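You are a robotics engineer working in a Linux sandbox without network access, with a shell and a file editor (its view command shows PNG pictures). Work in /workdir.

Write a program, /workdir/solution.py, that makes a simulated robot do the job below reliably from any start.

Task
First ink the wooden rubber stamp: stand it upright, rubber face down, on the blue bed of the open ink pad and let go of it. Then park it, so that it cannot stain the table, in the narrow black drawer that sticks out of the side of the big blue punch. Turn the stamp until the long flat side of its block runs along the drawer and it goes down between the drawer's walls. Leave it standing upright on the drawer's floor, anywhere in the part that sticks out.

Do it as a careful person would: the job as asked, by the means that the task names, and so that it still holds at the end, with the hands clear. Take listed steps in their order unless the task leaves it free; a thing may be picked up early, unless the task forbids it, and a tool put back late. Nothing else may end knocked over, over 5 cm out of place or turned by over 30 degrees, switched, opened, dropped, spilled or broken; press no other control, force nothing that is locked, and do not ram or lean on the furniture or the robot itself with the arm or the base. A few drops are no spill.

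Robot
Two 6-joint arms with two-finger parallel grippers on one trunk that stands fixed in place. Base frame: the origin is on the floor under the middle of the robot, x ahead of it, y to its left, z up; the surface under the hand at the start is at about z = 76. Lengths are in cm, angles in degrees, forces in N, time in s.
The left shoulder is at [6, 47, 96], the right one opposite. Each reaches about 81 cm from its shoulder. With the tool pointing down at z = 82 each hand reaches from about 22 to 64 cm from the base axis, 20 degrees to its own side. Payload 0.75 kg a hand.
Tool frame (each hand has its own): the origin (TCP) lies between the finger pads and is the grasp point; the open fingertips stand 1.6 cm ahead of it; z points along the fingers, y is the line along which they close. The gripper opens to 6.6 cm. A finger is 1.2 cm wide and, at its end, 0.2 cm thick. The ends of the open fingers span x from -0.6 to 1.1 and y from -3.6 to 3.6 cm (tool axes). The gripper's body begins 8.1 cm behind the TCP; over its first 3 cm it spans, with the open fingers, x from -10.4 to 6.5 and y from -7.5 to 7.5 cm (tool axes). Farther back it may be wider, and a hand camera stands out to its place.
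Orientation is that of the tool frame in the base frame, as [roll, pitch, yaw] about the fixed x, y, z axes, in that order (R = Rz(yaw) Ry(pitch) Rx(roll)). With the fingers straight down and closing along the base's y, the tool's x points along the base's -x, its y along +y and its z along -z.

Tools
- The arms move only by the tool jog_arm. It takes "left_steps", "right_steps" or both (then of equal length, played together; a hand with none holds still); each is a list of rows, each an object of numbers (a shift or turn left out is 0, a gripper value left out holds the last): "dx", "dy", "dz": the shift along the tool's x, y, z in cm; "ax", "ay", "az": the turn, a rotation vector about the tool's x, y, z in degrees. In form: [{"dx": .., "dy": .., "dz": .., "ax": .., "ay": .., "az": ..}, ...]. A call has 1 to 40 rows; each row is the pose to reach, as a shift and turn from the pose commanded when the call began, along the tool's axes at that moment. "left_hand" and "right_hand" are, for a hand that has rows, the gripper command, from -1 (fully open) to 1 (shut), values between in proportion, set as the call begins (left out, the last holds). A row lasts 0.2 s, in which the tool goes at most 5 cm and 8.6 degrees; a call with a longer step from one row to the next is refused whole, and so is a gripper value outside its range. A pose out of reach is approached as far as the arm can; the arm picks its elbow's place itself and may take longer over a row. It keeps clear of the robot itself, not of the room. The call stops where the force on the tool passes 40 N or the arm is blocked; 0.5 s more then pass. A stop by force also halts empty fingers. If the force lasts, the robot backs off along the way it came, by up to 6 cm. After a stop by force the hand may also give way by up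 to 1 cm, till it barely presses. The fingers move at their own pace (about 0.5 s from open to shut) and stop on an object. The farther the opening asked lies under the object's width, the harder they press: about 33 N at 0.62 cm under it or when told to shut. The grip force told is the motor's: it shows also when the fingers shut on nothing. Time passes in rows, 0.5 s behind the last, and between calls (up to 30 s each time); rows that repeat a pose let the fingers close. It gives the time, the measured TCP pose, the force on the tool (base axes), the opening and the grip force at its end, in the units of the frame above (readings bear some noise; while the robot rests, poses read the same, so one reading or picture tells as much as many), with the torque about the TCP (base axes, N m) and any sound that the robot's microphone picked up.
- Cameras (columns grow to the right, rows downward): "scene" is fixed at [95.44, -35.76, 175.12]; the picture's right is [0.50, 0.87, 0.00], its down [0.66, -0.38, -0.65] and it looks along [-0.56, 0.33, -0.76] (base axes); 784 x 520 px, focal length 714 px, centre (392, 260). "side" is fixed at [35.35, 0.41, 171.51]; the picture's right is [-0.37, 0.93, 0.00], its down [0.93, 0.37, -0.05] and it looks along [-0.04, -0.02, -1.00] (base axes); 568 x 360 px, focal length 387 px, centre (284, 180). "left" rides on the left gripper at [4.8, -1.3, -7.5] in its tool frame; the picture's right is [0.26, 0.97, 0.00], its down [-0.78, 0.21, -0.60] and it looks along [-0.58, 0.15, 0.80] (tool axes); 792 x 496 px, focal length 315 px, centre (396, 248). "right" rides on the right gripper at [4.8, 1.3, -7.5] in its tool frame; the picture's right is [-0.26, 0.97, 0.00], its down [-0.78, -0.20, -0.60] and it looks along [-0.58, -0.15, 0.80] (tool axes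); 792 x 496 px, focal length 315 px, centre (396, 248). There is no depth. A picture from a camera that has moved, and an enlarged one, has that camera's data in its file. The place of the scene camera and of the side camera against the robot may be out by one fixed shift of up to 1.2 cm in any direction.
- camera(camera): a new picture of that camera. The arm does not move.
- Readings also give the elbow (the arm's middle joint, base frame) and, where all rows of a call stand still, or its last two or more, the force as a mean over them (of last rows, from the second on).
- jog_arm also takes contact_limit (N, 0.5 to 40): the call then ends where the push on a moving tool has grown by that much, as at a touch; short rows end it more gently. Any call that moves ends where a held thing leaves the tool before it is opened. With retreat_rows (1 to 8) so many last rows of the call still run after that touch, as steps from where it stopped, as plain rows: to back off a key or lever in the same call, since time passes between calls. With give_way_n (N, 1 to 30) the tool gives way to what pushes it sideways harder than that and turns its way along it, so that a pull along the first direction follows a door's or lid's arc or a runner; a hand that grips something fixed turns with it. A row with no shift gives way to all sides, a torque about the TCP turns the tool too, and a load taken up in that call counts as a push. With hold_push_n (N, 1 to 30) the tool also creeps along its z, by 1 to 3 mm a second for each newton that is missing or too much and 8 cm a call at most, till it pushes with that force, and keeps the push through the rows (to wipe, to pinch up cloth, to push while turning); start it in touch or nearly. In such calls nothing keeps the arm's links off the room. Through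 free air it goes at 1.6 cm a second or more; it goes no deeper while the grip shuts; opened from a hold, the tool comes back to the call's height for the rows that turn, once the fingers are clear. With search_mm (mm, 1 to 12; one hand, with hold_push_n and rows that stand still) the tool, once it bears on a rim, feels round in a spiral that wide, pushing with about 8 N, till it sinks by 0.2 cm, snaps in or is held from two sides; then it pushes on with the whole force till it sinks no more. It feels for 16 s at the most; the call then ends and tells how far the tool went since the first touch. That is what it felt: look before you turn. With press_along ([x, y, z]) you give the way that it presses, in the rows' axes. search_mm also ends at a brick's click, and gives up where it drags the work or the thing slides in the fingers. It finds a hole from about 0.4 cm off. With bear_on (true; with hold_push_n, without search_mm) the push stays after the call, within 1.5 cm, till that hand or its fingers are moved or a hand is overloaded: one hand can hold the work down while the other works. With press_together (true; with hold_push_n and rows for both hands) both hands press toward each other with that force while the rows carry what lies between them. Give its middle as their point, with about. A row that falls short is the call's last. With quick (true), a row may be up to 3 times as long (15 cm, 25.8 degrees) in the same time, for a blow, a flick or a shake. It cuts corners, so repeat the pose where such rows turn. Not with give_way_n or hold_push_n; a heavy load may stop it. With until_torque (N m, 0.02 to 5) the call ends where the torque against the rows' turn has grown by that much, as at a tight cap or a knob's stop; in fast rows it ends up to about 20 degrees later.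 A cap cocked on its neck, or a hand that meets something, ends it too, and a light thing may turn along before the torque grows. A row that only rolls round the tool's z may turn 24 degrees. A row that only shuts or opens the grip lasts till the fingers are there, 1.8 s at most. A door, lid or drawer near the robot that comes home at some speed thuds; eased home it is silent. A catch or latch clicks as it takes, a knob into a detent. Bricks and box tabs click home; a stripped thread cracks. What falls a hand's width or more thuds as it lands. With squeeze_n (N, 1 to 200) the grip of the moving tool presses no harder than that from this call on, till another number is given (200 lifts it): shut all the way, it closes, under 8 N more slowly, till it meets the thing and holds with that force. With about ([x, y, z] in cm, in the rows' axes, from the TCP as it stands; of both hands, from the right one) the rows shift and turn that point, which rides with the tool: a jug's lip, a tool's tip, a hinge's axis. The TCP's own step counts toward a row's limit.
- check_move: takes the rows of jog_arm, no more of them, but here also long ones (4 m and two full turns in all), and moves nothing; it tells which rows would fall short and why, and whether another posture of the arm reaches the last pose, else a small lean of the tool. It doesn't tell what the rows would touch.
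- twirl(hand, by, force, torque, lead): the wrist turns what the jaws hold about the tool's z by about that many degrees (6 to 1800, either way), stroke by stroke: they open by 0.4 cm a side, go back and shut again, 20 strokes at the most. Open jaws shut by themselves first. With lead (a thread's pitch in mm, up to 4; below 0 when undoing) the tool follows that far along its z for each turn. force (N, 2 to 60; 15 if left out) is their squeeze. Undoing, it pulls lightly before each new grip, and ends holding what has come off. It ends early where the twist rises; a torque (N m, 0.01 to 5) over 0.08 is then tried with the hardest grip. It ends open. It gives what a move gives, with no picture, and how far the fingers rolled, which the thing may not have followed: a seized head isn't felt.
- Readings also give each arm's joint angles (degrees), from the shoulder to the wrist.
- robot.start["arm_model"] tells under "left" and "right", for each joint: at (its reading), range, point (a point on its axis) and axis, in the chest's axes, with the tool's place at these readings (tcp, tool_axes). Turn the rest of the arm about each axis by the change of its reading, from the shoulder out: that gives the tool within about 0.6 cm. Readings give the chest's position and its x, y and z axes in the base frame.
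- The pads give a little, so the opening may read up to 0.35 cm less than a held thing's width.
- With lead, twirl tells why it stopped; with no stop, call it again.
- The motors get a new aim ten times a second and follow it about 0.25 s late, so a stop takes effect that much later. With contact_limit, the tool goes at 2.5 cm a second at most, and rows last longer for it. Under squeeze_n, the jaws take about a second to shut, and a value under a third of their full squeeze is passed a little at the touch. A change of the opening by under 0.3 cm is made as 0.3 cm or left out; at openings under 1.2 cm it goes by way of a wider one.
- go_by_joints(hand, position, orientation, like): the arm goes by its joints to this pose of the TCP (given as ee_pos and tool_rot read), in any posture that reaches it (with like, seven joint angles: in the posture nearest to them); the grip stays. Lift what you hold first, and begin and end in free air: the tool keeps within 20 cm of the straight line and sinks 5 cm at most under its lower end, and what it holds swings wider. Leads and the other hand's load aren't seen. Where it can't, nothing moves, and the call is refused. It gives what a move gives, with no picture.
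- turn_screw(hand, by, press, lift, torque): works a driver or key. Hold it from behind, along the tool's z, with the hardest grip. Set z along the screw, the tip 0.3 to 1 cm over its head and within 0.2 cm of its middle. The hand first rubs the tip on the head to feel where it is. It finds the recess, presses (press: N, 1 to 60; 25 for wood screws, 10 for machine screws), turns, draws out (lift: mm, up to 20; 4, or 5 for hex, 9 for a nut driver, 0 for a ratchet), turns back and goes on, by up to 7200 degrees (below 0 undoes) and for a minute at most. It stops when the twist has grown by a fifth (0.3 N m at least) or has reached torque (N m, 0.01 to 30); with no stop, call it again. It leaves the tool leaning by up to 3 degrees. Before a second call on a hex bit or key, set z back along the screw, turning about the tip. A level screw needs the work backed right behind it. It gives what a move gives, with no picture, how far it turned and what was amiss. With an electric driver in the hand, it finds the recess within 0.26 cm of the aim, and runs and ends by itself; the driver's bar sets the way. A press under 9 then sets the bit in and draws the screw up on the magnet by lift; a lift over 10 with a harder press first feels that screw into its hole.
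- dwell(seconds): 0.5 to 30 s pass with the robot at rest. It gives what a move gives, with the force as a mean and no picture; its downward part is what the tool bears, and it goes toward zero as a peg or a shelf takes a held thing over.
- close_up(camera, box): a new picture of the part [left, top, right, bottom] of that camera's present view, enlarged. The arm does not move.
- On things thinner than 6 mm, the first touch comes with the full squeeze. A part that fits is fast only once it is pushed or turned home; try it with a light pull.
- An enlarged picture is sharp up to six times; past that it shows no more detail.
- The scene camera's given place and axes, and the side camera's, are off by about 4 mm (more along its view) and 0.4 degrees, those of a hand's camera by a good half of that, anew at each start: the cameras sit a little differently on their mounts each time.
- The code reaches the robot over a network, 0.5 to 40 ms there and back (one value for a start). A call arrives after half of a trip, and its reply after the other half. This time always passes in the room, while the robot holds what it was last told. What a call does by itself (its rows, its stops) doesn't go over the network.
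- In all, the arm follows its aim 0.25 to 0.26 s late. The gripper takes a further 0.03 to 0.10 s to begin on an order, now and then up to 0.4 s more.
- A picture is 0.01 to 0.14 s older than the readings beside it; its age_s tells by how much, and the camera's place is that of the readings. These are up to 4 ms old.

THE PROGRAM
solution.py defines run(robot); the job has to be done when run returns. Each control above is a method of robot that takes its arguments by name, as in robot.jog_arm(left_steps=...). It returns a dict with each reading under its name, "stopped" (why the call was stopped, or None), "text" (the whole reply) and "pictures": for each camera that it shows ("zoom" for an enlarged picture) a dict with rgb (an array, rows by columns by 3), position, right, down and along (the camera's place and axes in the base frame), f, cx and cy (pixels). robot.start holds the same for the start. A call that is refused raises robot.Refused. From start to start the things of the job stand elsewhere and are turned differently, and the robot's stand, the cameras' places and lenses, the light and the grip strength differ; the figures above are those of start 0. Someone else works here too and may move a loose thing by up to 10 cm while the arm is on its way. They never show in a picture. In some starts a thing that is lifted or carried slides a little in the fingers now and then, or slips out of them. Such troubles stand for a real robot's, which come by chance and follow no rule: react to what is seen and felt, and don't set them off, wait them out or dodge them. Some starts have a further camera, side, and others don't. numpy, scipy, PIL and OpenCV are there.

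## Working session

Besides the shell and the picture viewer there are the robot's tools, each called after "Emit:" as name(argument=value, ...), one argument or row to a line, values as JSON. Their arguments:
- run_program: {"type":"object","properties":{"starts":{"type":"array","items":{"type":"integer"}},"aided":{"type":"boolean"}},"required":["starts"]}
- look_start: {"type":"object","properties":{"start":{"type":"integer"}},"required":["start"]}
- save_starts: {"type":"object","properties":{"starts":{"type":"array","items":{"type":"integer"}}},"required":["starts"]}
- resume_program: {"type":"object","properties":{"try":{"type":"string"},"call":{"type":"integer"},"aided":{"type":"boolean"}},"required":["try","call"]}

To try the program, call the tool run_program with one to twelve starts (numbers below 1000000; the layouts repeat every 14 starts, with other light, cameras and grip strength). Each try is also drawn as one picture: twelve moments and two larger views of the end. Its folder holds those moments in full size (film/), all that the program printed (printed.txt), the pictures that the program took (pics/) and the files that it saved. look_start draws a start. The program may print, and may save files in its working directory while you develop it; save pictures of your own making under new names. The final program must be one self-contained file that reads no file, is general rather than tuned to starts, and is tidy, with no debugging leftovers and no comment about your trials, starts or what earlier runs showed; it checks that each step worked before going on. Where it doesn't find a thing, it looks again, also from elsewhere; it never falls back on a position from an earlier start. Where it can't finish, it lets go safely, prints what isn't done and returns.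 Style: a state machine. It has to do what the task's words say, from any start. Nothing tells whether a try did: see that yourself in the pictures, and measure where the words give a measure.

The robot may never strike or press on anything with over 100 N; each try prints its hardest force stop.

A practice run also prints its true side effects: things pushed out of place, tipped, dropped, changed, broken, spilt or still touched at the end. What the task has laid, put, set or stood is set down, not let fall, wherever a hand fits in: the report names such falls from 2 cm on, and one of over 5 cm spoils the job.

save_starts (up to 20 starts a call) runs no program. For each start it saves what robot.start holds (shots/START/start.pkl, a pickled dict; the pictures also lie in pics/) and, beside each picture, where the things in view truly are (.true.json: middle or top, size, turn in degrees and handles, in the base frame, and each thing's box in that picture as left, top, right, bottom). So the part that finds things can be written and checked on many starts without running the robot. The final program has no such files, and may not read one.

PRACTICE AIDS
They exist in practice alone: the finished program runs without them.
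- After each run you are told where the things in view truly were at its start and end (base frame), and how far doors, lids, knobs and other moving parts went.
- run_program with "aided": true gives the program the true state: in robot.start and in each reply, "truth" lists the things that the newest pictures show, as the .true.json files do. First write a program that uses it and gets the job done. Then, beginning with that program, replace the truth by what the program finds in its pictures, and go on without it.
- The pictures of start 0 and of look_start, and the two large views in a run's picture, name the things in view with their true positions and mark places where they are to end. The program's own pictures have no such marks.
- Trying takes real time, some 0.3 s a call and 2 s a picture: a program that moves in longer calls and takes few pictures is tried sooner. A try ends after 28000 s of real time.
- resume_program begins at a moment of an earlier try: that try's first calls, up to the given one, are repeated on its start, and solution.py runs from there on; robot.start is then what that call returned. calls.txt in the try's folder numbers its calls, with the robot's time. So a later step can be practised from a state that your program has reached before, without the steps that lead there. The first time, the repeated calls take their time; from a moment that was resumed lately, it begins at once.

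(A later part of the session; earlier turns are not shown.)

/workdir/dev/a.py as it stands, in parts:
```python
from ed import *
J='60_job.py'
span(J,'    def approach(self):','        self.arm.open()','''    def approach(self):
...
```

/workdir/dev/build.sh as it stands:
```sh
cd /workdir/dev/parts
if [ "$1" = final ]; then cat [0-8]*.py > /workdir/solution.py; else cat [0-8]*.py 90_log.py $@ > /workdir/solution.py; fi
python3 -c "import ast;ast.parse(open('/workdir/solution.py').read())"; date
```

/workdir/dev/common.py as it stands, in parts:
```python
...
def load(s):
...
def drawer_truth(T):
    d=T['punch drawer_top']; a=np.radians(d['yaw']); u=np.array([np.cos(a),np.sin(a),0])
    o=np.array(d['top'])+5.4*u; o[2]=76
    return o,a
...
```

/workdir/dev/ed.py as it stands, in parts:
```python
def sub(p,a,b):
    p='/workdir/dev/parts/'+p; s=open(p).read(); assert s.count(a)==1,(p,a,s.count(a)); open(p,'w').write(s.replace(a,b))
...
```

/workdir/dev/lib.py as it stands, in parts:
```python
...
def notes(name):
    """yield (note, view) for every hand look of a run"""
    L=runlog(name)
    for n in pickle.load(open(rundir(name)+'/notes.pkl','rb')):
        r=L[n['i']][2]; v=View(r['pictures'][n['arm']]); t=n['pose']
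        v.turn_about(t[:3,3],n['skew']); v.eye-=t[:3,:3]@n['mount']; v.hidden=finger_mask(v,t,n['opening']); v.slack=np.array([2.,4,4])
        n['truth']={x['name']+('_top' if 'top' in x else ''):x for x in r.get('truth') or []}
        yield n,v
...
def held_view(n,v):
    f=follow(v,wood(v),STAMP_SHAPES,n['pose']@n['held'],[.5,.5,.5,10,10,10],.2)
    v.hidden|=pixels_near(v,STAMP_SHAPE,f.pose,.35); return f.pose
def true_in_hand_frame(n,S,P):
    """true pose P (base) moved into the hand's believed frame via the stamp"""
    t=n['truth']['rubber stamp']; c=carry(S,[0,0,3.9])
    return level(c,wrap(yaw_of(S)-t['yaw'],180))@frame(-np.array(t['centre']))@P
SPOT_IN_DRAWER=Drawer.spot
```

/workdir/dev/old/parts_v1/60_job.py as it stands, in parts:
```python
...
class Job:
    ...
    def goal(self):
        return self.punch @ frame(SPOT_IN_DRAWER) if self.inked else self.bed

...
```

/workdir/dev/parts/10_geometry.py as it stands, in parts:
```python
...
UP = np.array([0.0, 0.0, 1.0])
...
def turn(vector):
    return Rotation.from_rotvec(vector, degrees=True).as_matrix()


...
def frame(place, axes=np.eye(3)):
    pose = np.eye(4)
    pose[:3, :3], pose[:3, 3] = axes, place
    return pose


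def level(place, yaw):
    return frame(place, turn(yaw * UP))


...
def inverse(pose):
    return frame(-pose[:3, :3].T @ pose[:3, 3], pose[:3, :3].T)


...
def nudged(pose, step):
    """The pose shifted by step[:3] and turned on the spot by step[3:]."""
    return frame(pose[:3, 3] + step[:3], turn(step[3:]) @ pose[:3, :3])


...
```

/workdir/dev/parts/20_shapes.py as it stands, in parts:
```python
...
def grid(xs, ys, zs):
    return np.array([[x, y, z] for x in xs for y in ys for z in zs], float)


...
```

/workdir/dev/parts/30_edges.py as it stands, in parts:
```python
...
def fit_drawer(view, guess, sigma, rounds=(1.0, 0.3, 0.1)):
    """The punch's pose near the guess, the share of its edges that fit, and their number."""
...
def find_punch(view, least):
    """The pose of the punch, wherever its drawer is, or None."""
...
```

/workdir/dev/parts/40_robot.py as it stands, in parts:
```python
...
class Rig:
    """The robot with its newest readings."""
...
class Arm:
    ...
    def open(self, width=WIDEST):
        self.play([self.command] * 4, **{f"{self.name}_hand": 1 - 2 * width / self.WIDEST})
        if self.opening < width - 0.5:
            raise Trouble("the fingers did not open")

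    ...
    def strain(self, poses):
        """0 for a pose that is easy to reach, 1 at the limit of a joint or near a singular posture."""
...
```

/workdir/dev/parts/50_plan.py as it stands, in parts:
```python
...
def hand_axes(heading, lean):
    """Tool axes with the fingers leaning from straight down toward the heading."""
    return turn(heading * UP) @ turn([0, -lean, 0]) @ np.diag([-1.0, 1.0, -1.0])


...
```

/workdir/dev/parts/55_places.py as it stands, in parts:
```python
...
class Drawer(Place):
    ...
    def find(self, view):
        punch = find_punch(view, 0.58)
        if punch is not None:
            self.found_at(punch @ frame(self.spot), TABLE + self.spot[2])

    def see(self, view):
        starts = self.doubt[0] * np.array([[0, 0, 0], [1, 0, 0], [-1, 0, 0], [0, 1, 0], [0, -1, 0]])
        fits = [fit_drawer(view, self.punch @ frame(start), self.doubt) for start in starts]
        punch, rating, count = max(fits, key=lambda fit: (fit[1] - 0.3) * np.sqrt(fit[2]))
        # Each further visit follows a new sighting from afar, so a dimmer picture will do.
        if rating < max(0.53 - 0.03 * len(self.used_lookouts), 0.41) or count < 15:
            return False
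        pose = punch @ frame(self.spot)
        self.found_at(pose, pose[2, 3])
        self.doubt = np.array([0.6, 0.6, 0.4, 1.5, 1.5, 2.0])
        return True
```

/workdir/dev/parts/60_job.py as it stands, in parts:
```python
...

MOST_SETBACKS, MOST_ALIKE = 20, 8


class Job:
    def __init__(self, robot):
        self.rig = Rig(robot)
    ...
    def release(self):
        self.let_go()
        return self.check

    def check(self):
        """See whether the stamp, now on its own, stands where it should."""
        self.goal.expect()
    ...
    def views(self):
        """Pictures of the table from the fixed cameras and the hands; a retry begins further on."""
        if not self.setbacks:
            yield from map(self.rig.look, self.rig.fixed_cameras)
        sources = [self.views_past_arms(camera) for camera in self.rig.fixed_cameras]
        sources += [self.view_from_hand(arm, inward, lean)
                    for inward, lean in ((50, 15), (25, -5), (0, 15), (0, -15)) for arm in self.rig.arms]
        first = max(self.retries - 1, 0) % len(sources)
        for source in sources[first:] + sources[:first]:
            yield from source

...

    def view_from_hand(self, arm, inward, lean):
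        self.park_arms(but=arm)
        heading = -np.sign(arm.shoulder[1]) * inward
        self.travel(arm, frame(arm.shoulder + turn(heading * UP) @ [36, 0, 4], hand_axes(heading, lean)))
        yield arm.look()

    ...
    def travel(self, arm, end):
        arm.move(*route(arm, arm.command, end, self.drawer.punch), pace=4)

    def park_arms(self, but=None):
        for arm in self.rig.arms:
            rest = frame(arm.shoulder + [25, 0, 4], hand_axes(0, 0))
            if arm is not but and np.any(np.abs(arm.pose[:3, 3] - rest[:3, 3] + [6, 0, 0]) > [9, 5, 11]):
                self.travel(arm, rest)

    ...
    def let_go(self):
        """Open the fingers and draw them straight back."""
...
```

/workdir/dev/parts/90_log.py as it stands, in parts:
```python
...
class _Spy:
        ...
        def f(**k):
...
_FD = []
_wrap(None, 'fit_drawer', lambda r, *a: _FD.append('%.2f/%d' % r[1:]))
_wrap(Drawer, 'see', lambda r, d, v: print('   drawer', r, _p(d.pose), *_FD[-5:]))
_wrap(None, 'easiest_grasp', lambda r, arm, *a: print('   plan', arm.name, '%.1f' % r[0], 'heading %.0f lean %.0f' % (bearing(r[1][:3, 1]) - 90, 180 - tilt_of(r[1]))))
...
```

```bash
cd /workdir/dev && ls; ls ../runs; cat drstat.sh; cat lib.py | head -80; cat t_false.py; python3 cl.py 021:44 2>&1 | head -5; ls ../runs/021*
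```

```text
a.py
build.sh
cl.py
common.py
drstat.sh
ed.py
fitshape.py
inj.sh
jl.py
lagview.py
lib.py
old
ov.py
parts
probe_base.py
proto_solution.py
sl.sh
slide.py
t_again.py
t_cast.py
t_cast2.py
t_chads.py
t_dr2.py
t_dr3.py
t_drawer.py
t_false.py
t_find.py
t_fingers.py
t_label.py
t_moved.py
t_plan.py
tri.py
v1.py
v2.py
v3.py
v4.py
v5.py
v6.py
v7.py
v8.py
002_start0
003_start12
003_start2
003_start3
003_start4
003_start6
003_start8
008_start1
009_start1
010_start0
010_start2
010_start3
010_start4
010_start5
010_start6
011_start10
011_start11
011_start12
011_start13
011_start14
011_start7
011_start8
011_start9
012_start14
012_start15
012_start16
012_start17
012_start18
012_start19
012_start8
012_start9
013_start1000
013_start1001
013_start1002
013_start1003
013_start1004
013_start1005
013_start1006
013_start1007
013_start1008
013_start1009
013_start1010
013_start1011
014_start20
014_start21
014_start22
014_start23
014_start24
014_start25
014_start26
014_start27
015_start28
015_start29
015_start30
015_start31
015_start32
015_start33
015_start34
015_start35
016_start29
017_start29
017_start31
017_start32
017_start33
017_start34
017_start35
018_start33
019_start32
019_start33
019_start34
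019_start35
019_start36
019_start37
019_start38
019_start39
020_start32
020_start36
020_start37
020_start40
020_start41
020_start42
021_start44
021_start45
021_start48
021_start52
for a in "$@"; do for d in /workdir/runs/$a*; do echo $(basename $d | sed s/_start/:/) $(grep '   drawer [TF]' $d/log.txt | head -1 | sed 's/.*t0.0//'); done; done | paste - -
from common import *
for _f in sorted(glob.glob('/workdir/dev/parts/[1-8]*.py')): exec(compile(open(_f).read(),_f,'exec'))
np.set_printoptions(precision=2,suppress=True,linewidth=200)
def draw_lines(im,v,P,pieces,col=(255,255,0)):
    for e in carry(P,np.array(pieces)):
        if v.depth(e).min()>1: cv2.polylines(im,[np.int32(np.clip(v.project(e),-5e3,5e3)*16)],False,col,1,cv2.LINE_AA,4)
def bright(rgb,g=0.7): return np.ascontiguousarray(np.uint8(255*(np.asarray(rgb)/255)**g))
def tool(d,h): return frame(d[h+'_ee_pos'],Rotation.from_euler('xyz',d[h+'_tool_rot'],degrees=True).as_matrix())

def notes(name):
    """yield (note, view) for every hand look of a run"""
    L=runlog(name)
    for n in pickle.load(open(rundir(name)+'/notes.pkl','rb')):
        r=L[n['i']][2]; v=View(r['pictures'][n['arm']]); t=n['pose']
        v.turn_about(t[:3,3],n['skew']); v.eye-=t[:3,:3]@n['mount']; v.hidden=finger_mask(v,t,n['opening']); v.slack=np.array([2.,4,4])
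        n['truth']={x['name']+('_top' if 'top' in x else ''):x for x in r.get('truth') or []}
        yield n,v
def contour(im,m,col):
    cv2.drawContours(im,cv2.findContours(m.astype(np.uint8),cv2.RETR_LIST,cv2.CHAIN_APPROX_NONE)[0],-1,col,1)
def held_view(n,v):
    f=follow(v,wood(v),STAMP_SHAPES,n['pose']@n['held'],[.5,.5,.5,10,10,10],.2)
    v.hidden|=pixels_near(v,STAMP_SHAPE,f.pose,.35); return f.pose
def true_in_hand_frame(n,S,P):
    """true pose P (base) moved into the hand's believed frame via the stamp"""
    t=n['truth']['rubber stamp']; c=carry(S,[0,0,3.9])
    return level(c,wrap(yaw_of(S)-t['yaw'],180))@frame(-np.array(t['centre']))@P
SPOT_IN_DRAWER=Drawer.spot
from lib import *
from multiprocessing import Pool
import time
def one(s):
    d,T=load(s); out=[]
    c=np.array(T['rubber stamp']['centre'])
    for cam,p in d['pictures'].items():
        v=View(p)
        if cam in('left','right'): v.slack=np.array([2.,4,4]); v.hidden=finger_mask(v,tool(d,cam),6.6)
        t=time.time(); f=find_stamp(v,0.3); t=time.time()-t
        if f: e=norm((carry(f.pose,[0,0,3.9])-c)[:2])
        if cam in('scene','side') and (not f or f.rating<0.7 or tilt_of(f.pose)>5) or f and (e>5 or tilt_of(f.pose)>12): out.append(f"{s} {cam} "+(f"err {e:.1f} t{tilt_of(f.pose):.0f} r{f.rating:.2f}" if f else 'none')+f" {t:.1f}s")
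        q=dict(p); rgb=np.array(p['rgb']).copy(); px=v.project(c)
        if v.depth(c)>3: cv2.circle(rgb,tuple(np.clip(px,-3000,3000).astype(int).tolist()),int(9*v.scale(c)),(30,60,100),-1)
        q['rgb']=rgb; w=View(q); w.slack=v.slack; w.hidden=v.hidden; f=find_stamp(w,0.1)
        if f and f.rating>0.3: out.append(f"   FALSE {s} {cam} {f.pose[:3,3]} t{tilt_of(f.pose):.0f} r{f.rating:.2f}")
    return out
if __name__=='__main__':
    with Pool(2) as P: R=sum(P.map(one,starts()[::3],1),[])
    print('; '.join(r for r in R if 'FALSE' not in r)); print('\n'.join(r for r in R if 'FALSE' in r))
== 021

SURVEY #3[39.0,-12.0,79.9]y-90t0
CHOOSE l5.7 r0.1 | plan right 0.1 heading 70 lean 20 APPROACH CLOSE_IN
GRASP #17[39.0,-11.9,79.9]y-90t1 held [ 0.38 0.23 -0.56] axis [-0.32 0.04 -0.95] open 2.65 TRANSFER ALIGN #21[37.4,-4.4,83.8]y-93t3 #23[34.1,2.8,83.8]y-91t3
../runs/021_start44:
calls.txt
film
film.png
log.pkl
log.txt
notes.pkl
pics
printed.txt
solution.py

../runs/021_start45:
calls.txt
film
film.png
log.pkl
log.txt
notes.pkl
pics
printed.txt
solution.py

../runs/021_start48:
calls.txt
film
film.png
log.pkl
log.txt
notes.pkl
pics
printed.txt
solution.py

../runs/021_start52:
calls.txt
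film
film.png
log.pkl
log.txt
notes.pkl
pics
printed.txt
solution.py
```

```bash
cd /workdir/dev && grep -n 'drawer' ../runs/021_start44/log.txt | tail -8; for d in ../runs/01[1-3]_*; do echo $(basename $d) $(grep '   drawer [TF]' $d/log.txt | sed -e 's/ *drawer //' -e 's/\[.*t0.0//' | awk '{m=0;b=""; for(i=2;i<=NF;i++){split($i,a,"/"); if(a[1]>m){m=a[1];b=$i}}; print substr($1,1,1) b}'); done; cat t_dr3.py; cat common.py
```

```text
5:   drawer_around [65.09 30.65 73.53] y-90 t3.3 0.44 80
6:   drawer_around [54.84  6.83 76.26] y-89 t2.1 0.69 103
100:   drawer True [55.27  2.95 77.9 ] y-85 t0.0 0.43/47 0.35/63 0.55/55 0.45/55 0.51/51
104:   drawer False [55.27  2.95 77.9 ] y-85 t0.0 0.41/17 0.83/9 0.44/17 0.29/31 0.86/9
128:   drawer True [53.44  2.41 78.26] y-87 t0.0 0.69/55 0.46/55 0.65/54 0.67/52 0.64/53
011_start10
011_start11
011_start12
011_start13
011_start14
011_start7
011_start8
011_start9
012_start14 T0.64/56 T0.62/29 T0.56/76
012_start15 T0.65/65 T0.70/31 T0.62/80
012_start16 T0.54/63 F0.91/14 T0.69/56
012_start17 T0.70/57 T0.72/24 T0.63/78
012_start18 T0.65/62 T0.68/46 T0.66/90
012_start19 T0.65/51 T0.66/31 T0.64/71
012_start8 T0.64/61 T0.74/37 T0.69/81
012_start9 T0.71/56 T0.75/27 T0.65/78
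013_start1000 T0.62/63 T0.77/59 T0.76/57 T0.65/82
013_start1001 T0.68/54 T0.73/43 T0.73/45 T0.68/78
013_start1002 T0.70/62 T0.77/37 T0.69/77
013_start1003 T0.71/51 T0.69/32 T0.62/82
013_start1004 T0.64/62 T0.63/27 T0.56/73
013_start1005 T0.66/56 T0.65/47 T0.65/79
013_start1006 T0.55/55 T0.67/32 T0.66/75
013_start1007 T0.61/68 T0.74/31 T0.64/76
013_start1008 T0.56/63 T0.67/35 T0.63/83
013_start1009 T0.65/57 T0.66/38 T0.67/77
013_start1010 T0.59/71 T0.89/16 T0.85/23 T0.65/69
013_start1011 T0.65/50 T0.66/27 T0.69/73
from lib import *
import sys
from multiprocessing import Pool
MODE=sys.argv.pop(1)
def FD(v,g,s):
    if MODE=='0': return fit_drawer(v,g,s)
    if MODE=='1': return fit_drawer(v,laid_flat(fit_drawer(v,g,s,(1.0,))[0],g[2,3]),s)
    fits=[fit_drawer(v,g@frame(o*s[0]),s) for o in np.array([[0,0,0],[1,0,0],[-1,0,0],[0,1,0],[0,-1,0]])]
    if MODE=='2': return max(fits,key=lambda f:(f[1]-0.3)*f[2])
    if MODE=='3': return max(fits,key=lambda f:(f[1]-0.3)*f[2]**.5)
def one(name):
    s=int(name.split('start')[1]); _,T=load(s%14); o,a=drawer_truth(T); D=level(o,np.degrees(a)); rng=np.random.default_rng(s); out=[]; k=0
    for n,v in notes(name):
        if n['state']==['align'] and n['bound_for']=='drawer' and 'rubber stamp' in n['truth']:
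            k+=1
            if k>2: break
            S=held_view(n,v); Dt=true_in_hand_frame(n,S,D); G=Dt@frame(SPOT_IN_DRAWER); E=[]
            for t in range(8):
                g=nudged(G,rng.normal(size=6)*[1.2,1.2,.4,0,0,2])@frame(-SPOT_IN_DRAWER)
                p,r,c=FD(v,g,np.array([1.4,1.4,.7,1.5,1.5,3.5]))
                E.append(np.r_[(inverse(G)@p@frame(SPOT_IN_DRAWER))[:3,3],r,c])
            E=np.array(E); bad=norm(E[:,:2])>0.9
            out.append(E); (f"{name} #{n['i']} d={norm((S-G)[:2,3]):.1f} med {np.median(E,axis=0)} bad {bad.sum()} "+' '.join(str(e) for e in E[bad][:3]))
    return out
R=sum(Pool(2).map(one,sys.argv[1:]),[]); E=np.vstack(R); e=norm(E[:,:2]); print(MODE,len(e),np.percentile(e,[50,90,95,100]),(e>0.9).sum(),(abs(E[:,1])>1.3).sum(),'rating good',np.percentile(E[e<0.9,3],[0,5,50]),'bad',np.sort(E[e>0.9,3]))import pickle, json, glob, os, numpy as np, cv2
def load(s):
    d=pickle.load(open(f'/workdir/shots/{s}/start.pkl','rb'))
    T={}
    for f in glob.glob(f'/workdir/shots/{s}/pics/*.true.json'):
        for t in json.load(open(f))['things']:
            n=t['name']+('_top' if 'top' in t else '')
            T.setdefault(n,t)
    if int(s)>=14:
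        for f in glob.glob(f'/workdir/shots/{int(s)%14}/pics/*.true.json'):
            for t in json.load(open(f))['things']:
                T.setdefault(t['name']+('_top' if 'top' in t else ''),dict(t,hidden=True))
    return d,T
def mosaic(ims,cols,w=None):
    h=max(i.shape[0] for i in ims); ww=max(i.shape[1] for i in ims)
    rows=(len(ims)+cols-1)//cols
    M=np.zeros((rows*h,cols*ww,3),np.uint8)
    for k,i in enumerate(ims):
        M[k//cols*h:k//cols*h+i.shape[0],k%cols*ww:k%cols*ww+i.shape[1]]=i
    if w: M=cv2.resize(M,(w,int(M.shape[0]*w/M.shape[1])),interpolation=cv2.INTER_AREA)
    return M
def save(n,rgb): cv2.imwrite('/workdir/view/'+n,np.ascontiguousarray(rgb[...,::-1]))
def label(im,t):
    im=np.ascontiguousarray(im).copy(); cv2.putText(im,str(t),(5,22),0,0.8,(255,255,0),2); return im
def rd(p): return cv2.imread(p)[...,::-1]
def runlog(name): return pickle.load(open(rundir(name)+'/log.pkl','rb'))
def starts(): return sorted(int(s) for s in os.listdir('/workdir/shots'))
def proj(p,X):
    d=np.asarray(X,float)-p['position']; z=d@p['along']
    return np.stack([p['cx']+p['f']*(d@p['right'])/z,p['cy']+p['f']*(d@p['down'])/z],-1)
def drawer_truth(T):
    d=T['punch drawer_top']; a=np.radians(d['yaw']); u=np.array([np.cos(a),np.sin(a),0])
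    o=np.array(d['top'])+5.4*u; o[2]=76
    return o,a
def rundir(n): return '/workdir/runs/'+n if os.path.isdir('/workdir/runs/'+n) else glob.glob(f'/workdir/runs/{n}*')[0]
```

```bash
cd /workdir/dev && cat > t_dr4.py <<'EOF'
from lib import *
import sys,time
from multiprocessing import Pool
key=lambda f:(f[1]-0.3)*f[2]**.5
def FD(mode,v,g,s):
    if mode==0: return max([fit_drawer(v,g@frame(o*s[0]),s) for o in np.array([[0,0,0],[1,0,0],[-1,0,0],[0,1,0],[0,-1,0]])],key=key)
    if mode==1: return max([fit_drawer(v,g@frame(o*s[0]),s) for o in grid((-.8,.8),(-2,-1,0,1,2),[0])],key=key)
def one(name):
    s=int(name.split('start')[1]); _,T=load(s%14); o,a=drawer_truth(T); D=level(o,np.degrees(a)); rng=np.random.default_rng(s); k=0
    for n,v in notes(name):
        if n['state']==['align'] and n['bound_for']=='drawer' and 'rubber stamp' in n['truth']:
            try: S=held_view(n,v)
            except Exception: return []
            Dt=true_in_hand_frame(n,S,D); G=Dt@frame(SPOT_IN_DRAWER); E=[]
            for t in range(5):
                g=nudged(G,rng.normal(size=6)*[1.6,1.6,.4,0,0,2])@frame(-SPOT_IN_DRAWER); row=[]
                for m in (0,1):
                    t0=time.time(); p,r,c=FD(m,v,g,np.array([1.4,1.4,.7,1.8,1.8,3.5]))
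                    row.append(np.r_[(inverse(G)@p@frame(SPOT_IN_DRAWER))[:3,3],r,c,time.time()-t0,s])
                E.append(row)
            return E
    return []
names=[os.path.basename(d) for a in sys.argv[1:] for d in sorted(glob.glob(f'/workdir/runs/{a}*'))]
R=np.array(sum(Pool(2).map(one,names,1),[]))
for m in (0,1):
    E=R[:,m]; e=np.abs(E[:,1]); print(m,len(e),np.percentile(e,[50,90,95,100]),(e>0.9).sum(),'good',np.percentile(E[e<0.9,3],[0,5,50]),'t %.1f'%E[:,5].mean()); print(E[e>0.9])
EOF
export OMP_NUM_THREADS=1 OPENBLAS_NUM_THREADS=1; time timeout 520 python3 t_dr4.py 012 019 020 021
```

```text
0 105 [0.2  0.46 0.7  1.9 ] 2 good [0.54 0.56 0.66] t 0.6
[[ 0.13  1.11 -0.13  0.63 63.    0.45 16.  ]
 [ 0.1   1.9  -0.22  0.58 57.    0.42 44.  ]]
1 105 [0.21 0.5  0.69 0.86] 0 good [0.54 0.58 0.66] t 1.2
[]
real	1m47.220s
user	3m22.665s
sys	0m5.483s
```

```bash
cd /workdir/dev && python3 - <<'EOF'
s=open('t_dr4.py').read()
s=s.replace("""            try: S=held_view""","""            k+=1
            if k<2: continue
            try: S=held_view""").replace("[1.6,1.6,.4,0,0,2]","[.4,.4,.2,0,0,1.5]").replace("[1.4,1.4,.7,1.8,1.8,3.5]","[.6,.6,.4,1.5,1.5,2]")
s=s.replace("E=R[:,m];","E=R[:,m]; E=E[(E[:,3]>.5)&(E[:,4]>=15)];")
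open('t_dr5.py','w').write(s)
EOF
export OMP_NUM_THREADS=1 OPENBLAS_NUM_THREADS=1; time timeout 520 python3 t_dr5.py 012 019 020 021 014 015
```

```text
0 140 [0.13 0.32 0.37 0.66] 0 good [0.51 0.59 0.7 ] t 0.4
[]
1 141 [0.17 0.33 0.42 0.65] 0 good [0.55 0.62 0.71] t 0.9
[]
real	2m7.761s
user	4m2.295s
sys	0m4.800s
```

```bash
cd /workdir/dev && cat ed.py && python3 - <<'EOF'
from lib import *
class R: pass
d,T=load(6); r=R(); r.start=d; rig=Rig(r)
for arm in rig.arms:
  for inward,reach,lean in ((50,36,15),(25,36,-5),(0,36,15),(0,36,-15),(20,24,-15),(25,25,-10),(30,26,-12)):
    h=-np.sign(arm.shoulder[1])*inward
    P=frame(arm.shoulder+turn(h*UP)@[reach,0,4],hand_axes(h,lean)); print(arm.name,inward,reach,lean,P[:3,3],'%.2f'%arm.strain(P))
for s in range(14):
    d,T=load(s); print(s,T['rubber stamp']['centre'],T['ink pad_top']['top'],drawer_truth(T)[0])
EOF
```

```text
def sub(p,a,b):
    p='/workdir/dev/parts/'+p; s=open(p).read(); assert s.count(a)==1,(p,a,s.count(a)); open(p,'w').write(s.replace(a,b))
def span(p,a,z,b):
    """replace from a up to (not including) z"""
    p='/workdir/dev/parts/'+p; s=open(p).read(); i=s.index(a); j=s.index(z,i+1) if z else len(s); open(p,'w').write(s[:i]+b+s[j:])
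left 50 36 15 [ 29.13  19.41 100.05] 0.00
left 25 36 -5 [ 38.62  31.78 100.05] 0.00
left 0 36 15 [ 41.99  46.99 100.05] 0.00
left 0 36 -15 [ 41.99  46.99 100.05] 0.00
left 20 24 -15 [ 28.54  38.78 100.05] 0.00
left 25 25 -10 [ 28.65  36.42 100.05] 0.00
left 30 26 -12 [ 28.51  33.99 100.05] 0.00
right 50 36 15 [ 29.13 -19.43  99.95] 0.00
right 25 36 -5 [ 38.62 -31.8   99.95] 0.00
right 0 36 15 [ 41.99 -47.01  99.95] 0.00
right 0 36 -15 [ 41.99 -47.01  99.95] 0.00
right 20 24 -15 [ 28.54 -38.8   99.95] 0.00
right 25 25 -10 [ 28.65 -36.44  99.95] 0.00
right 30 26 -12 [ 28.51 -34.01  99.95] 0.00
0 [39.0, -12.0, 79.9] [28.5, 0.0, 77.4] [54.2 13.  76. ]
1 [39.0, -7.0, 79.9] [27.9, 9.7, 77.4] [54.2 18.  76. ]
2 [39.0, -17.0, 79.9] [32.1, -0.7, 77.4] [54.2  8.  76. ]
3 [39.0, -12.0, 79.9] [34.0, 2.7, 77.4] [54.2 13.  76. ]
4 [39.0, -7.0, 79.9] [27.4, 7.0, 77.4] [54.2 18.  76. ]
5 [44.0, -7.0, 79.9] [44.8, 10.0, 77.4] [59.2 18.  76. ]
6 [22.6, -39.6, 79.9] [29.3, -22.1, 77.4] [ 51.08 -32.62  76.  ]
7 [39.0, -7.0, 79.9] [26.6, 2.0, 77.4] [54.2 18.  76. ]
8 [39.0, -7.0, 79.9] [40.0, 10.7, 77.4] [54.2 18.  76. ]
9 [39.0, -12.0, 79.9] [31.9, -0.3, 77.4] [54.2 13.  76. ]
10 [44.0, -12.0, 79.9] [47.6, 5.2, 77.4] [59.2 13.  76. ]
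11 [39.0, -12.0, 79.9] [32.2, -1.3, 77.4] [54.2 13.  76. ]
12 [39.0, -12.0, 79.9] [31.6, 4.0, 77.4] [54.2 13.  76. ]
13 [39.0, -7.0, 79.9] [32.0, 9.7, 77.4] [54.2 18.  76. ]
```

```bash
cd /workdir/dev && cp -r parts old/parts_v4 && python3 - <<'EOF'
from ed import *
sub('55_places.py',"""        starts = self.doubt[0] * np.array([[0, 0, 0], [1, 0, 0], [-1, 0, 0], [0, 1, 0], [0, -1, 0]])
""","""        starts = self.doubt[0] * grid((-0.8, 0.8), range(-2, 3), [0])
""")
sub('55_places.py',"punch = find_punch(view, 0.58)","punch = find_punch(view, 0.64 if view.slack.any() else 0.58)")
sub('60_job.py',"""        sources += [self.view_from_hand(arm, inward, lean)
                    for inward, lean in ((50, 15), (25, -5), (0, 15), (0, -15)) for arm in self.rig.arms]
""","""        sources += [self.view_from_hand(arm, *vantage) for vantage in VANTAGES for arm in self.rig.arms]
""")
sub('60_job.py',"""    def view_from_hand(self, arm, inward, lean):
        self.park_arms(but=arm)
        heading = -np.sign(arm.shoulder[1]) * inward
        self.travel(arm, frame(arm.shoulder + turn(heading * UP) @ [36, 0, 4], hand_axes(heading, lean)))
""","""    def view_from_hand(self, arm, inward, reach, lean):
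        self.park_arms(but=arm)
        heading = -np.sign(arm.shoulder[1]) * inward
        self.travel(arm, frame(arm.shoulder + turn(heading * UP) @ [reach, 0, 4], hand_axes(heading, lean)))
""")
sub('60_job.py',"""MOST_SETBACKS, MOST_ALIKE = 20, 8
""","""MOST_SETBACKS, MOST_ALIKE = 20, 8

# Where a hand may look round from: its bearing inward from the shoulder, its reach, its lean.
VANTAGES = ((50, 36, 15), (25, 36, -5), (25, 25, -12), (0, 36, 15))
""")
sub('60_job.py',"""        self.let_go()
        self.stamp = None
        return self.survey

    def recover""","""        self.let_go()
        self.stamp, self.goal.lost = None, True
        return self.survey

    def recover""")
sub('90_log.py',"*_FD[-5:]","*_FD[-10:]")
EOF
sh build.sh
```

```text
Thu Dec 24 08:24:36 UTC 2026
```

Emit:
run_program(
  starts=[2002,2003,2004,2005,2006,2007,2008],
  aided=true,
)

```text
start 2002: the program ran to its end; ended at 139 s after 108 calls; force stops 0; side effects: none; picture: runs/022_start2002/film.png
truly, at the start (base frame, cm): rubber stamp middle [39.0, -12.0, 79.9], turned -90.0 degrees; ink pad top [28.5, 0.0, 77.4], turned -9.0 degrees; punch drawer top [54.2, 18.4, 77.8], turned -90.0 degrees; sponge middle [31.0, -27.0, 77.6]; ink pad middle [29.1, 3.6, 76.8], turned -9.0 degrees; punch lever middle [60.0, 31.0, 101.9], turned to -0.0 degrees (shut 0.0, open 62.0); chad drawer middle [54.2, 16.9, 78.2], slid to 12.0 (shut 0.0, open 12.0); upper rubber roller middle [62.0, -18.0, 85.1], turned to -0.0 degrees (shut 0.0, open 360.0); coil punch middle [50.0, 31.0, 81.6], turned -90.0 degrees; lower rubber roller middle [62.0, -18.0, 80.7], turned to -0.0 degrees (shut 0.0, open 360.0); coil roller middle [64.0, -18.0, 81.6], turned -90.0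 degrees; roller switch middle [70.0, -29.0, 87.9], turned to -13.0 degrees (shut -13.0, open 13.0)
truly, at the end (base frame, cm): rubber stamp middle [54.1, 6.4, 81.7], turned 91.0 degrees; ink pad top [28.5, 0.0, 77.4], turned -9.0 degrees; punch drawer top [54.2, 18.4, 77.8], turned -90.0 degrees; sponge middle [31.0, -27.0, 77.6]; punch lever middle [60.0, 31.0, 101.9], turned to -0.0 degrees (shut 0.0, open 62.0); coil punch middle [50.0, 31.0, 81.6], turned -90.0 degrees; binding coil middle [51.5, 70.2, 77.8], turned -93.0 degrees; shoe box middle [51.3, 72.2, 81.6], turned -93.0 degrees; chad drawer middle [54.2, 16.9, 78.2], slid to 12.0 (shut 0.0, open 12.0); roller switch middle [70.0, -29.0, 87.9], turned to -13.0 degrees (shut -13.0, open 13.0)
truly, parts that move: punch lever turns from 0 (shut) to 62 (open) degrees: -0 at the start, -0 to -0 on the way, -0 at the end; chad drawer slides from 0 (shut) to 120 (open) mm: 120 at the start, 120 to 120 on the way, 120 at the end; upper rubber roller turns from 0 (shut) to 360 (open) degrees: -0 at the start, -0 to -0 on the way, -0 at the end; lower rubber roller turns from 0 (shut) to 360 (open) degrees: -0 at the start, -0 to -0 on the way, -0 at the end; roller switch turns from -13 (shut) to 13 (open) degrees: -13 at the start, -13 to -13 on the way, -13 at the end
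END inked True parked True {'the left arm fell short': 4, 'the drawer was out of reach with that grasp': 1}

start 2003: the program ran to its end; ended at 92 s after 72 calls; force stops 0; side effects: none; picture: runs/022_start2003/film.png
truly, at the start (base frame, cm): rubber stamp middle [39.0, -7.0, 79.9], turned -90.0 degrees; ink pad top [27.9, 9.7, 77.4], turned -128.0 degrees; punch drawer top [54.2, 23.4, 77.8], turned -90.0 degrees; coil punch middle [50.0, 36.0, 81.6], turned -90.0 degrees; punch lever middle [60.0, 36.0, 101.9], turned to -0.0 degrees (shut 0.0, open 62.0); chad drawer middle [54.2, 21.9, 78.2], slid to 12.0 (shut 0.0, open 12.0); sponge middle [31.0, -22.0, 77.6]; ink pad middle [30.8, 7.5, 76.8], turned -128.0 degrees; upper rubber roller middle [62.0, -13.0, 85.1], turned to -0.0 degrees (shut 0.0, open 360.0); lower rubber roller middle [62.0, -13.0, 80.7], turned to -0.0 degrees (shut 0.0, open 360.0); coil roller middle [64.0, -13.0, 81.6], turned -90.0 degrees; roller switch middle [70.0, -24.0, 87.9], turned to -13.0 degrees (shut -13.0, open 13.0)
truly, at the end (base frame, cm): rubber stamp middle [54.4, 11.2, 81.7], turned -89.0 degrees; ink pad top [27.9, 9.7, 77.4], turned -128.0 degrees; punch drawer top [54.2, 23.4, 77.8], turned -90.0 degrees; punch lever middle [60.0, 36.0, 101.9], turned to -0.0 degrees (shut 0.0, open 62.0); coil punch middle [50.0, 36.0, 81.6], turned -90.0 degrees; sponge middle [31.0, -22.0, 77.6]; chad drawer middle [54.2, 21.9, 78.2], slid to 12.0 (shut 0.0, open 12.0); shoe box middle [51.3, 77.2, 81.6], turned -93.0 degrees
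truly, parts that move: punch lever turns from 0 (shut) to 62 (open) degrees: -0 at the start, -0 to -0 on the way, -0 at the end; chad drawer slides from 0 (shut) to 120 (open) mm: 120 at the start, 120 to 120 on the way, 120 at the end; upper rubber roller turns from 0 (shut) to 360 (open) degrees: -0 at the start, -0 to -0 on the way, -0 at the end; lower rubber roller turns from 0 (shut) to 360 (open) degrees: -0 at the start, -0 to -0 on the way, -0 at the end; roller switch turns from -13 (shut) to 13 (open) degrees: -13 at the start, -13 to -13 on the way, -13 at the end
END inked True parked True {}

start 2004: the program ran to its end; ended at 92 s after 80 calls; force stops 0; side effects: none; picture: runs/022_start2004/film.png
truly, at the start (base frame, cm): rubber stamp middle [39.0, -17.0, 79.9], turned -90.0 degrees; ink pad top [32.1, -0.7, 77.4], turned -136.0 degrees; punch drawer top [54.2, 13.4, 77.8], turned -90.0 degrees; ink pad middle [34.6, -3.3, 76.8], turned -136.0 degrees; punch lever middle [60.0, 26.0, 101.9], turned to -0.0 degrees (shut 0.0, open 62.0); chad drawer middle [54.2, 11.9, 78.2], slid to 12.0 (shut 0.0, open 12.0); coil punch middle [50.0, 26.0, 81.6], turned -90.0 degrees; sponge middle [31.0, -32.0, 77.6]; upper rubber roller middle [62.0, -23.0, 85.1], turned to -0.0 degrees (shut 0.0, open 360.0); lower rubber roller middle [62.0, -23.0, 80.7], turned to -0.0 degrees (shut 0.0, open 360.0); coil roller middle [64.0, -23.0, 81.6], turned -90.0 degrees
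truly, at the end (base frame, cm): rubber stamp middle [54.9, 1.6, 81.7], turned -89.0 degrees; ink pad top [32.1, -0.7, 77.4], turned -136.0 degrees; punch drawer top [54.2, 13.4, 77.8], turned -90.0 degrees; sponge middle [31.0, -32.0, 77.6]; shoe box middle [51.3, 67.2, 81.6], turned -93.0 degrees; punch lever middle [60.0, 26.0, 101.9], turned to -0.0 degrees (shut 0.0, open 62.0); coil punch middle [50.0, 26.0, 81.6], turned -90.0 degrees; upper rubber roller middle [62.0, -23.0, 85.1], turned to -0.0 degrees (shut 0.0, open 360.0); roller switch middle [69.9, -34.0, 87.9], turned to -13.0 degrees (shut -13.0, open 13.0); lower rubber roller middle [62.0, -23.0, 80.7], turned to -0.0 degrees (shut 0.0, open 360.0)
truly, parts that move: punch lever turns from 0 (shut) to 62 (open) degrees: -0 at the start, -0 to -0 on the way, -0 at the end; chad drawer slides from 0 (shut) to 120 (open) mm: 120 at the start, 120 to 120 on the way, 120 at the end; upper rubber roller turns from 0 (shut) to 360 (open) degrees: -0 at the start, -0 to -0 on the way, -0 at the end; lower rubber roller turns from 0 (shut) to 360 (open) degrees: -0 at the start, -0 to -0 on the way, -0 at the end; roller switch turns from -13 (shut) to 13 (open) degrees: -13 at the start, -13 to -13 on the way, -13 at the end
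END inked True parked True {}

start 2005: the program ran to its end; ended at 91 s after 74 calls; force stops 0; side effects: none; picture: runs/022_start2005/film.png
truly, at the start (base frame, cm): rubber stamp middle [39.0, -12.0, 79.9], turned -90.0 degrees; ink pad top [34.0, 2.7, 77.4], turned 89.0 degrees; punch drawer top [54.2, 18.4, 77.8], turned -90.0 degrees; ink pad middle [30.4, 2.8, 76.8], turned 89.0 degrees; sponge middle [31.0, -27.0, 77.6]; punch lever middle [60.0, 31.0, 101.9], turned to -0.0 degrees (shut 0.0, open 62.0); chad drawer middle [54.2, 16.9, 78.2], slid to 12.0 (shut 0.0, open 12.0); coil punch middle [50.0, 31.0, 81.6], turned -90.0 degrees; upper rubber roller middle [62.0, -18.0, 85.1], turned to -0.0 degrees (shut 0.0, open 360.0); lower rubber roller middle [62.0, -18.0, 80.7], turned to -0.0 degrees (shut 0.0, open 360.0); coil roller middle [64.0, -18.0, 81.6], turned -90.0 degrees; roller switch middle [69.9, -29.0, 87.9], turned to -13.0 degrees (shut -13.0, open 13.0)
truly, at the end (base frame, cm): rubber stamp middle [54.5, 6.4, 81.7], turned -90.0 degrees; ink pad top [34.0, 2.7, 77.4], turned 89.0 degrees; punch drawer top [54.2, 18.4, 77.8], turned -90.0 degrees; sponge middle [31.0, -27.0, 77.6]; punch lever middle [60.0, 31.0, 101.9], turned to -0.0 degrees (shut 0.0, open 62.0); coil punch middle [50.0, 31.0, 81.6], turned -90.0 degrees; binding coil middle [51.5, 70.2, 77.8], turned -93.0 degrees; shoe box middle [51.3, 72.2, 81.6], turned -93.0 degrees; chad drawer middle [54.2, 16.9, 78.2], slid to 12.0 (shut 0.0, open 12.0); roller switch middle [69.9, -29.0, 87.9], turned to -13.0 degrees (shut -13.0, open 13.0)
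truly, parts that move: punch lever turns from 0 (shut) to 62 (open) degrees: -0 at the start, -0 to -0 on the way, -0 at the end; chad drawer slides from 0 (shut) to 120 (open) mm: 120 at the start, 120 to 120 on the way, 120 at the end; upper rubber roller turns from 0 (shut) to 360 (open) degrees: -0 at the start, -0 to -0 on the way, -0 at the end; lower rubber roller turns from 0 (shut) to 360 (open) degrees: -0 at the start, -0 to -0 on the way, -0 at the end; roller switch turns from -13 (shut) to 13 (open) degrees: -13 at the start, -13 to -13 on the way, -13 at the end
END inked True parked True {}

start 2006: the program ran to its end; ended at 109 s after 81 calls; force stops 0; side effects: none; picture: runs/022_start2006/film.png
truly, at the start (base frame, cm): rubber stamp middle [39.0, -7.0, 79.9], turned -90.0 degrees; ink pad top [27.4, 7.0, 77.4], turned -164.0 degrees; punch drawer top [54.2, 23.4, 77.8], turned -90.0 degrees; sponge middle [31.0, -22.0, 77.6]; ink pad middle [28.4, 3.5, 76.8], turned -164.0 degrees; punch lever middle [60.0, 36.0, 101.9], turned to -0.0 degrees (shut 0.0, open 62.0); chad drawer middle [54.2, 21.9, 78.2], slid to 12.0 (shut 0.0, open 12.0); coil punch middle [50.0, 36.0, 81.6], turned -90.0 degrees; upper rubber roller middle [62.0, -13.0, 85.1], turned to -0.0 degrees (shut 0.0, open 360.0); lower rubber roller middle [62.0, -13.0, 80.7], turned to -0.0 degrees (shut 0.0, open 360.0); coil roller middle [64.0, -13.0, 81.6], turned -90.0 degrees; roller switch middle [70.0, -24.0, 87.9], turned to -13.0 degrees (shut -13.0, open 13.0)
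truly, at the end (base frame, cm): rubber stamp middle [54.2, 11.5, 81.7], turned -91.0 degrees; ink pad top [27.4, 7.0, 77.4], turned -165.0 degrees; punch drawer top [54.2, 23.4, 77.8], turned -90.0 degrees; punch lever middle [60.0, 36.0, 101.9], turned to -0.0 degrees (shut 0.0, open 62.0); coil punch middle [50.0, 36.0, 81.6], turned -90.0 degrees; sponge middle [31.0, -22.0, 77.6]; chad drawer middle [54.2, 21.9, 78.2], slid to 12.0 (shut 0.0, open 12.0)
truly, parts that move: punch lever turns from 0 (shut) to 62 (open) degrees: -0 at the start, -0 to -0 on the way, -0 at the end; chad drawer slides from 0 (shut) to 120 (open) mm: 120 at the start, 120 to 120 on the way, 120 at the end; upper rubber roller turns from 0 (shut) to 360 (open) degrees: -0 at the start, -0 to -0 on the way, -0 at the end; lower rubber roller turns from 0 (shut) to 360 (open) degrees: -0 at the start, -0 to -0 on the way, -0 at the end; roller switch turns from -13 (shut) to 13 (open) degrees: -13 at the start, -13 to -13 on the way, -13 at the end
END inked True parked True {'the stamp was not where it had been seen': 1}

start 2007: the program ran to its end; ended at 91 s after 82 calls; force stops 0; side effects: none; picture: runs/022_start2007/film.png
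truly, at the start (base frame, cm): rubber stamp middle [44.0, -7.0, 79.9], turned -90.0 degrees; ink pad top [44.8, 10.0, 77.4], turned 109.0 degrees; punch drawer top [59.2, 23.4, 77.8], turned -90.0 degrees; sponge middle [36.0, -22.0, 77.6]; ink pad middle [41.4, 8.8, 76.8], turned 109.0 degrees; chad drawer middle [59.2, 21.9, 78.2], slid to 12.0 (shut 0.0, open 12.0); punch lever middle [65.0, 36.0, 101.9], turned to -0.0 degrees (shut 0.0, open 62.0); coil punch middle [55.0, 36.0, 81.6], turned -90.0 degrees; upper rubber roller middle [67.0, -13.0, 85.1], turned to -0.0 degrees (shut 0.0, open 360.0); lower rubber roller middle [67.0, -13.0, 80.7], turned to -0.0 degrees (shut 0.0, open 360.0); coil roller middle [69.0, -13.0, 81.6], turned -90.0 degrees; roller switch middle [75.0, -24.0, 87.9], turned to -13.0 degrees (shut -13.0, open 13.0)
truly, at the end (base frame, cm): rubber stamp middle [59.5, 11.4, 81.7], turned -90.0 degrees; ink pad top [44.8, 10.0, 77.4], turned 109.0 degrees; punch drawer top [59.2, 23.4, 77.8], turned -90.0 degrees; sponge middle [36.0, -22.0, 77.6]; coil punch middle [55.0, 36.0, 81.6], turned -90.0 degrees; punch lever middle [65.0, 36.0, 101.9], turned to -0.0 degrees (shut 0.0, open 62.0); chad drawer middle [59.2, 21.9, 78.2], slid to 12.0 (shut 0.0, open 12.0); binding coil middle [56.5, 75.2, 77.8], turned -93.0 degrees; shoe box middle [56.3, 77.2, 81.6], turned -93.0 degrees
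truly, parts that move: chad drawer slides from 0 (shut) to 120 (open) mm: 120 at the start, 120 to 120 on the way, 120 at the end; punch lever turns from 0 (shut) to 62 (open) degrees: -0 at the start, -0 to -0 on the way, -0 at the end; upper rubber roller turns from 0 (shut) to 360 (open) degrees: -0 at the start, -0 to -0 on the way, -0 at the end; lower rubber roller turns from 0 (shut) to 360 (open) degrees: -0 at the start, -0 to -0 on the way, -0 at the end; roller switch turns from -13 (shut) to 13 (open) degrees: -13 at the start, -13 to -13 on the way, -13 at the end
END inked True parked True {}

start 2008: the program ran to its end; ended at 91 s after 71 calls; force stops 0; side effects: none; picture: runs/022_start2008/film.png
truly, at the start (base frame, cm): rubber stamp middle [22.6, -39.6, 79.9], turned -135.0 degrees; ink pad top [29.3, -22.1, 77.4], turned 147.0 degrees; punch drawer top [54.9, -28.8, 77.8], turned -135.0 degrees; upper rubber roller middle [34.6, -60.1, 85.1], turned to -0.0 degrees (shut 0.0, open 360.0); lower rubber roller middle [34.6, -60.1, 80.7], turned to -0.0 degrees (shut 0.0, open 360.0); coil roller middle [36.1, -61.5, 81.6], turned -135.0 degrees; ink pad middle [27.3, -25.2, 76.8], turned 147.0 degrees; roller switch middle [32.5, -73.5, 87.9], turned to -13.0 degrees (shut -13.0, open 13.0); chad drawer middle [53.8, -29.9, 78.2], slid to 12.0 (shut 0.0, open 12.0)
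truly, at the end (base frame, cm): rubber stamp middle [46.7, -37.2, 81.7], turned 45.0 degrees; ink pad top [29.3, -22.1, 77.4], turned 147.0 degrees; punch drawer top [54.9, -28.8, 77.8], turned -135.0 degrees; upper rubber roller middle [34.6, -60.1, 85.1], turned to -0.0 degrees (shut 0.0, open 360.0); lower rubber roller middle [34.6, -60.1, 80.7], turned to -0.0 degrees (shut 0.0, open 360.0); coil roller middle [36.1, -61.5, 81.6], turned -135.0 degrees; roller switch middle [32.5, -73.5, 87.9], turned to -13.0 degrees (shut -13.0, open 13.0); ink pad middle [27.3, -25.1, 76.8], turned 147.0 degrees; chad drawer middle [53.8, -29.9, 78.2], slid to 11.99 (shut 0.0, open 12.0); punch lever middle [67.9, -24.0, 101.9], turned to -0.0 degrees (shut 0.0, open 62.0); glue stick middle [67.9, -59.4, 80.8], turned -135.0 degrees
truly, parts that move: upper rubber roller turns from 0 (shut) to 360 (open) degrees: -0 at the start, -0 to -0 on the way, -0 at the end; lower rubber roller turns from 0 (shut) to 360 (open) degrees: -0 at the start, -0 to -0 on the way, -0 at the end; roller switch turns from -13 (shut) to 13 (open) degrees: -13 at the start, -13 to -13 on the way, -13 at the end; chad drawer slides from 0 (shut) to 120 (open) mm: 120 at the start, 119.9 to 120 on the way, 119.9 at the end; punch lever turns from 0 (shut) to 62 (open) degrees: -0 at the start, -0 to -0 on the way, -0 at the end
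END inked True parked True {}
```

```bash
cd /workdir/dev && python3 cl.py 022_start2002 022_start2006; grep -n -B12 -A3 'TROUBLE' ../runs/022_start2002/log.txt | cut -c1-260 | head -90
```

```text
== 022_start2002

SURVEY #1[39.0,-12.0,79.9]y-90t0
CHOOSE l7.1 r0.4 | plan right 0.4 heading -40 lean 15 APPROACH CLOSE_IN
GRASP #13[39.0,-12.1,79.9]y-90t0 held [ 0.38 -0.02 -0.48] axis [-0.23 -0.02 -0.97] open 2.67 TRANSFER ALIGN #17[33.8,-7.7,83.9]y-8t3 #19[28.6,0.3,83.7]y-9t2
LOWER #30[28.6,0.4,81.3]y-9t1 RELEASE CHECK #33[28.6,0.4,81.3]y-9t0
CHOOSE l6.3 r9.8 | plan left 6.3 heading -110 lean 40 APPROACH CLOSE_IN
GRASP #45[28.7,0.3,81.3]y-9t0 held [-0.06 0.07 -0.25] axis [-0.72 0.03 -0.69] open 2.64 TRANSFER #46[28.7,0.3,81.4]y-9t0 <#48 row 15: the arm can't take that pose from this posture; short by 0.4 c> !!the left arm fell short')
RECOVER TRANSFER #49[38.4,3.6,84.3]y46t5
PUT_BACK <#52 row 1: the arm can't take that pose from this posture; short by 0.5 cm> <#54 row 1: the arm can't take that pose from this posture; short by 0.5 cm>
SURVEY <#68 row 1: the arm can't take that pose from this posture; short by 1.1 cm> !!the left arm fell short') RECOVER <#69 row 3: the arm can't take that pose from this posture; short by 1.0 cm> !!the left arm fell short')
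RECOVER
SURVEY <#70 row 2: the arm can't take that pose from this posture; short by 2.8 cm> !!the left arm fell short') RECOVER
SURVEY #72[38.9,3.6,79.9]y46t0
CHOOSE l10.2 r19.2 | plan left 10.2 heading -30 lean 45 APPROACH CLOSE_IN
GRASP #82[38.9,3.5,79.9]y46t0 held [ 0.35 -0.03 -0.3 ] axis [-0.72 0.01 -0.69] open 2.67 TRANSFER ALIGN #86[47.7,7.0,86.5]y90t0 #88[54.6,6.4,85.5]y91t1
LOWER #102[54.1,6.4,81.7]y91t1 RELEASE CHECK #105[54.1,6.4,81.7]y91t0 WITHDRAW
== 022_start2006

SURVEY #1[39.0,-7.0,79.9]y-90t0
CHOOSE l29.4 l130.3 l15.5 l59.4 l57.3 r3.9 r2.9 r3.6 r3.2 r3.3 | plan right 2.9 heading 70 lean 30 APPROACH CLOSE_IN
CHOOSE l2.3 r0.7 | plan right 0.7 heading -240 lean 25 APPROACH CLOSE_IN
GRASP #22[39.1,-6.9,79.9]y-91t0 held [ 0.35 -0.08 -0.28] axis [-0.41 -0.02 -0.91] open 2.75 TRANSFER ALIGN #27[28.4,1.2,84.3]y-164t2 #29[26.8,6.9,84.1]y-163t3 #32[27.8,7.2,84.1]y-165t4
LOWER #39[27.8,7.1,82.4]y-165t2 RELEASE CHECK #42[26.8,6.3,81.3]y-166t0
CHOOSE l5.3 r61.2 | plan left 5.3 heading -80 lean 25 APPROACH CLOSE_IN
GRASP #53[26.8,6.2,81.4]y-165t0 held [ 0.19 0.02 -0.25] axis [-0.43 0. -0.9 ] open 2.72 TRANSFER ALIGN #57[50.1,10.9,85.7]y-88t1 #59[54.3,11.8,85.5]y-89t2
LOWER #75[54.1,11.6,81.7]y-91t1 RELEASE CHECK #78[54.2,11.5,81.7]y-91t0 WITHDRAW
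79-   follow [28.33  0.27 77.36] y-9 t0.1 share 0.69 cover 1.00 shown 1.00 doubt [0.03 0.09 0.04 1.05 0.42 0.95]
80-   find_stamp None
81-   skew [ 1.91  0.71 -0.  ] mount [-0.2  -0.14  0.47]
82-GRASP
83-   #45 camera left true [28.7, 0.3, 81.3] -9.0 0 pad [28.5, 0.0, 77.4] -9.0
84-   follow [28.53  0.41 77.44] y-10 t6.1 share 0.79 cover 1.00 shown 1.00 doubt [0.05 0.12 0.04 1.39 0.69 1.1 ]
85-   held [-0.06  0.07 -0.25] axis [-0.72  0.03 -0.69] open 2.64
86-TRANSFER
87-   #46 camera left true [28.7, 0.3, 81.4] -9.0 0 pad [28.5, 0.0, 77.4] -9.0
88-   follow [28.55  0.42 77.46] y-9 t7.7 share 0.77 cover 1.00 shown 1.00 doubt [0.05 0.1  0.04 1.24 0.71 0.99]
89-   held [-0.17  0.1  -0.15] axis [-0.74  0.03 -0.68] open 2.64
90-   #48 ["left hand out of reach, approached as far as the arm can: row 15 (row 15: the arm can't take that pose from this posture; short by 0.4 cm and 2.0 degrees)"]
91:  TROUBLE Trouble('the left arm fell short')
92-RECOVER
93-TRANSFER
94-   #49 camera left true [38.4, 3.6, 84.3] 46.0 5 pad [28.5, 0.0, 77.4] -9.0
--
106-   #56 sink [38.35, 3.23, 84.63] [-6.4, 9.0, 8.4]
107-   #57 sink [38.4, 3.16, 84.33] [-6.9, 8.0, 7.7]
108-   #58 sink [38.62, 2.9, 84.23] [3.8, -2.3, 6.3]
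109-   #59 sink [38.43, 3.1, 83.93] [0.1, 0.2, 4.0]
110-   #60 sink [38.39, 3.2, 83.52] [-0.6, -2.4, 6.6]
111-   #61 sink [38.41, 3.19, 83.28] [3.1, -4.0, 6.1]
112-   #62 sink [38.4, 3.2, 82.87] [1.4, -2.2, 6.1]
113-   #63 sink [38.39, 3.25, 82.44] [0.6, 0.5, 5.9]
114-   #64 sink [38.48, 3.2, 82.39] [0.4, -2.2, 6.7]
115-   #65 sink [38.49, 3.1, 82.35] [-2.7, 0.5, 9.5]
116-SURVEY
117-   #68 ["left hand out of reach, approached as far as the arm can: row 1 (row 1: the arm can't take that pose from this posture; short by 1.1 cm and 1.0 degrees)"]
118:  TROUBLE Trouble('the left arm fell short')
119-RECOVER
120-   #69 ["left hand out of reach, approached as far as the arm can: row 3 (row 3: the arm can't take that pose from this posture; short by 1.0 cm and 0.0 degrees)"]
121:  TROUBLE Trouble('the left arm fell short')
122-RECOVER
123-SURVEY
124-   #70 ["left hand out of reach, approached as far as the arm can: row 2 (row 2: the arm can't take that pose from this posture; short by 2.8 cm and 3.0 degrees)"]
125:  TROUBLE Trouble('the left arm fell short')
126-RECOVER
127-SURVEY
128-   #72 camera left true [38.9, 3.6, 79.9] 46.0 0 pad [28.5, 0.0, 77.4] -9.0
```

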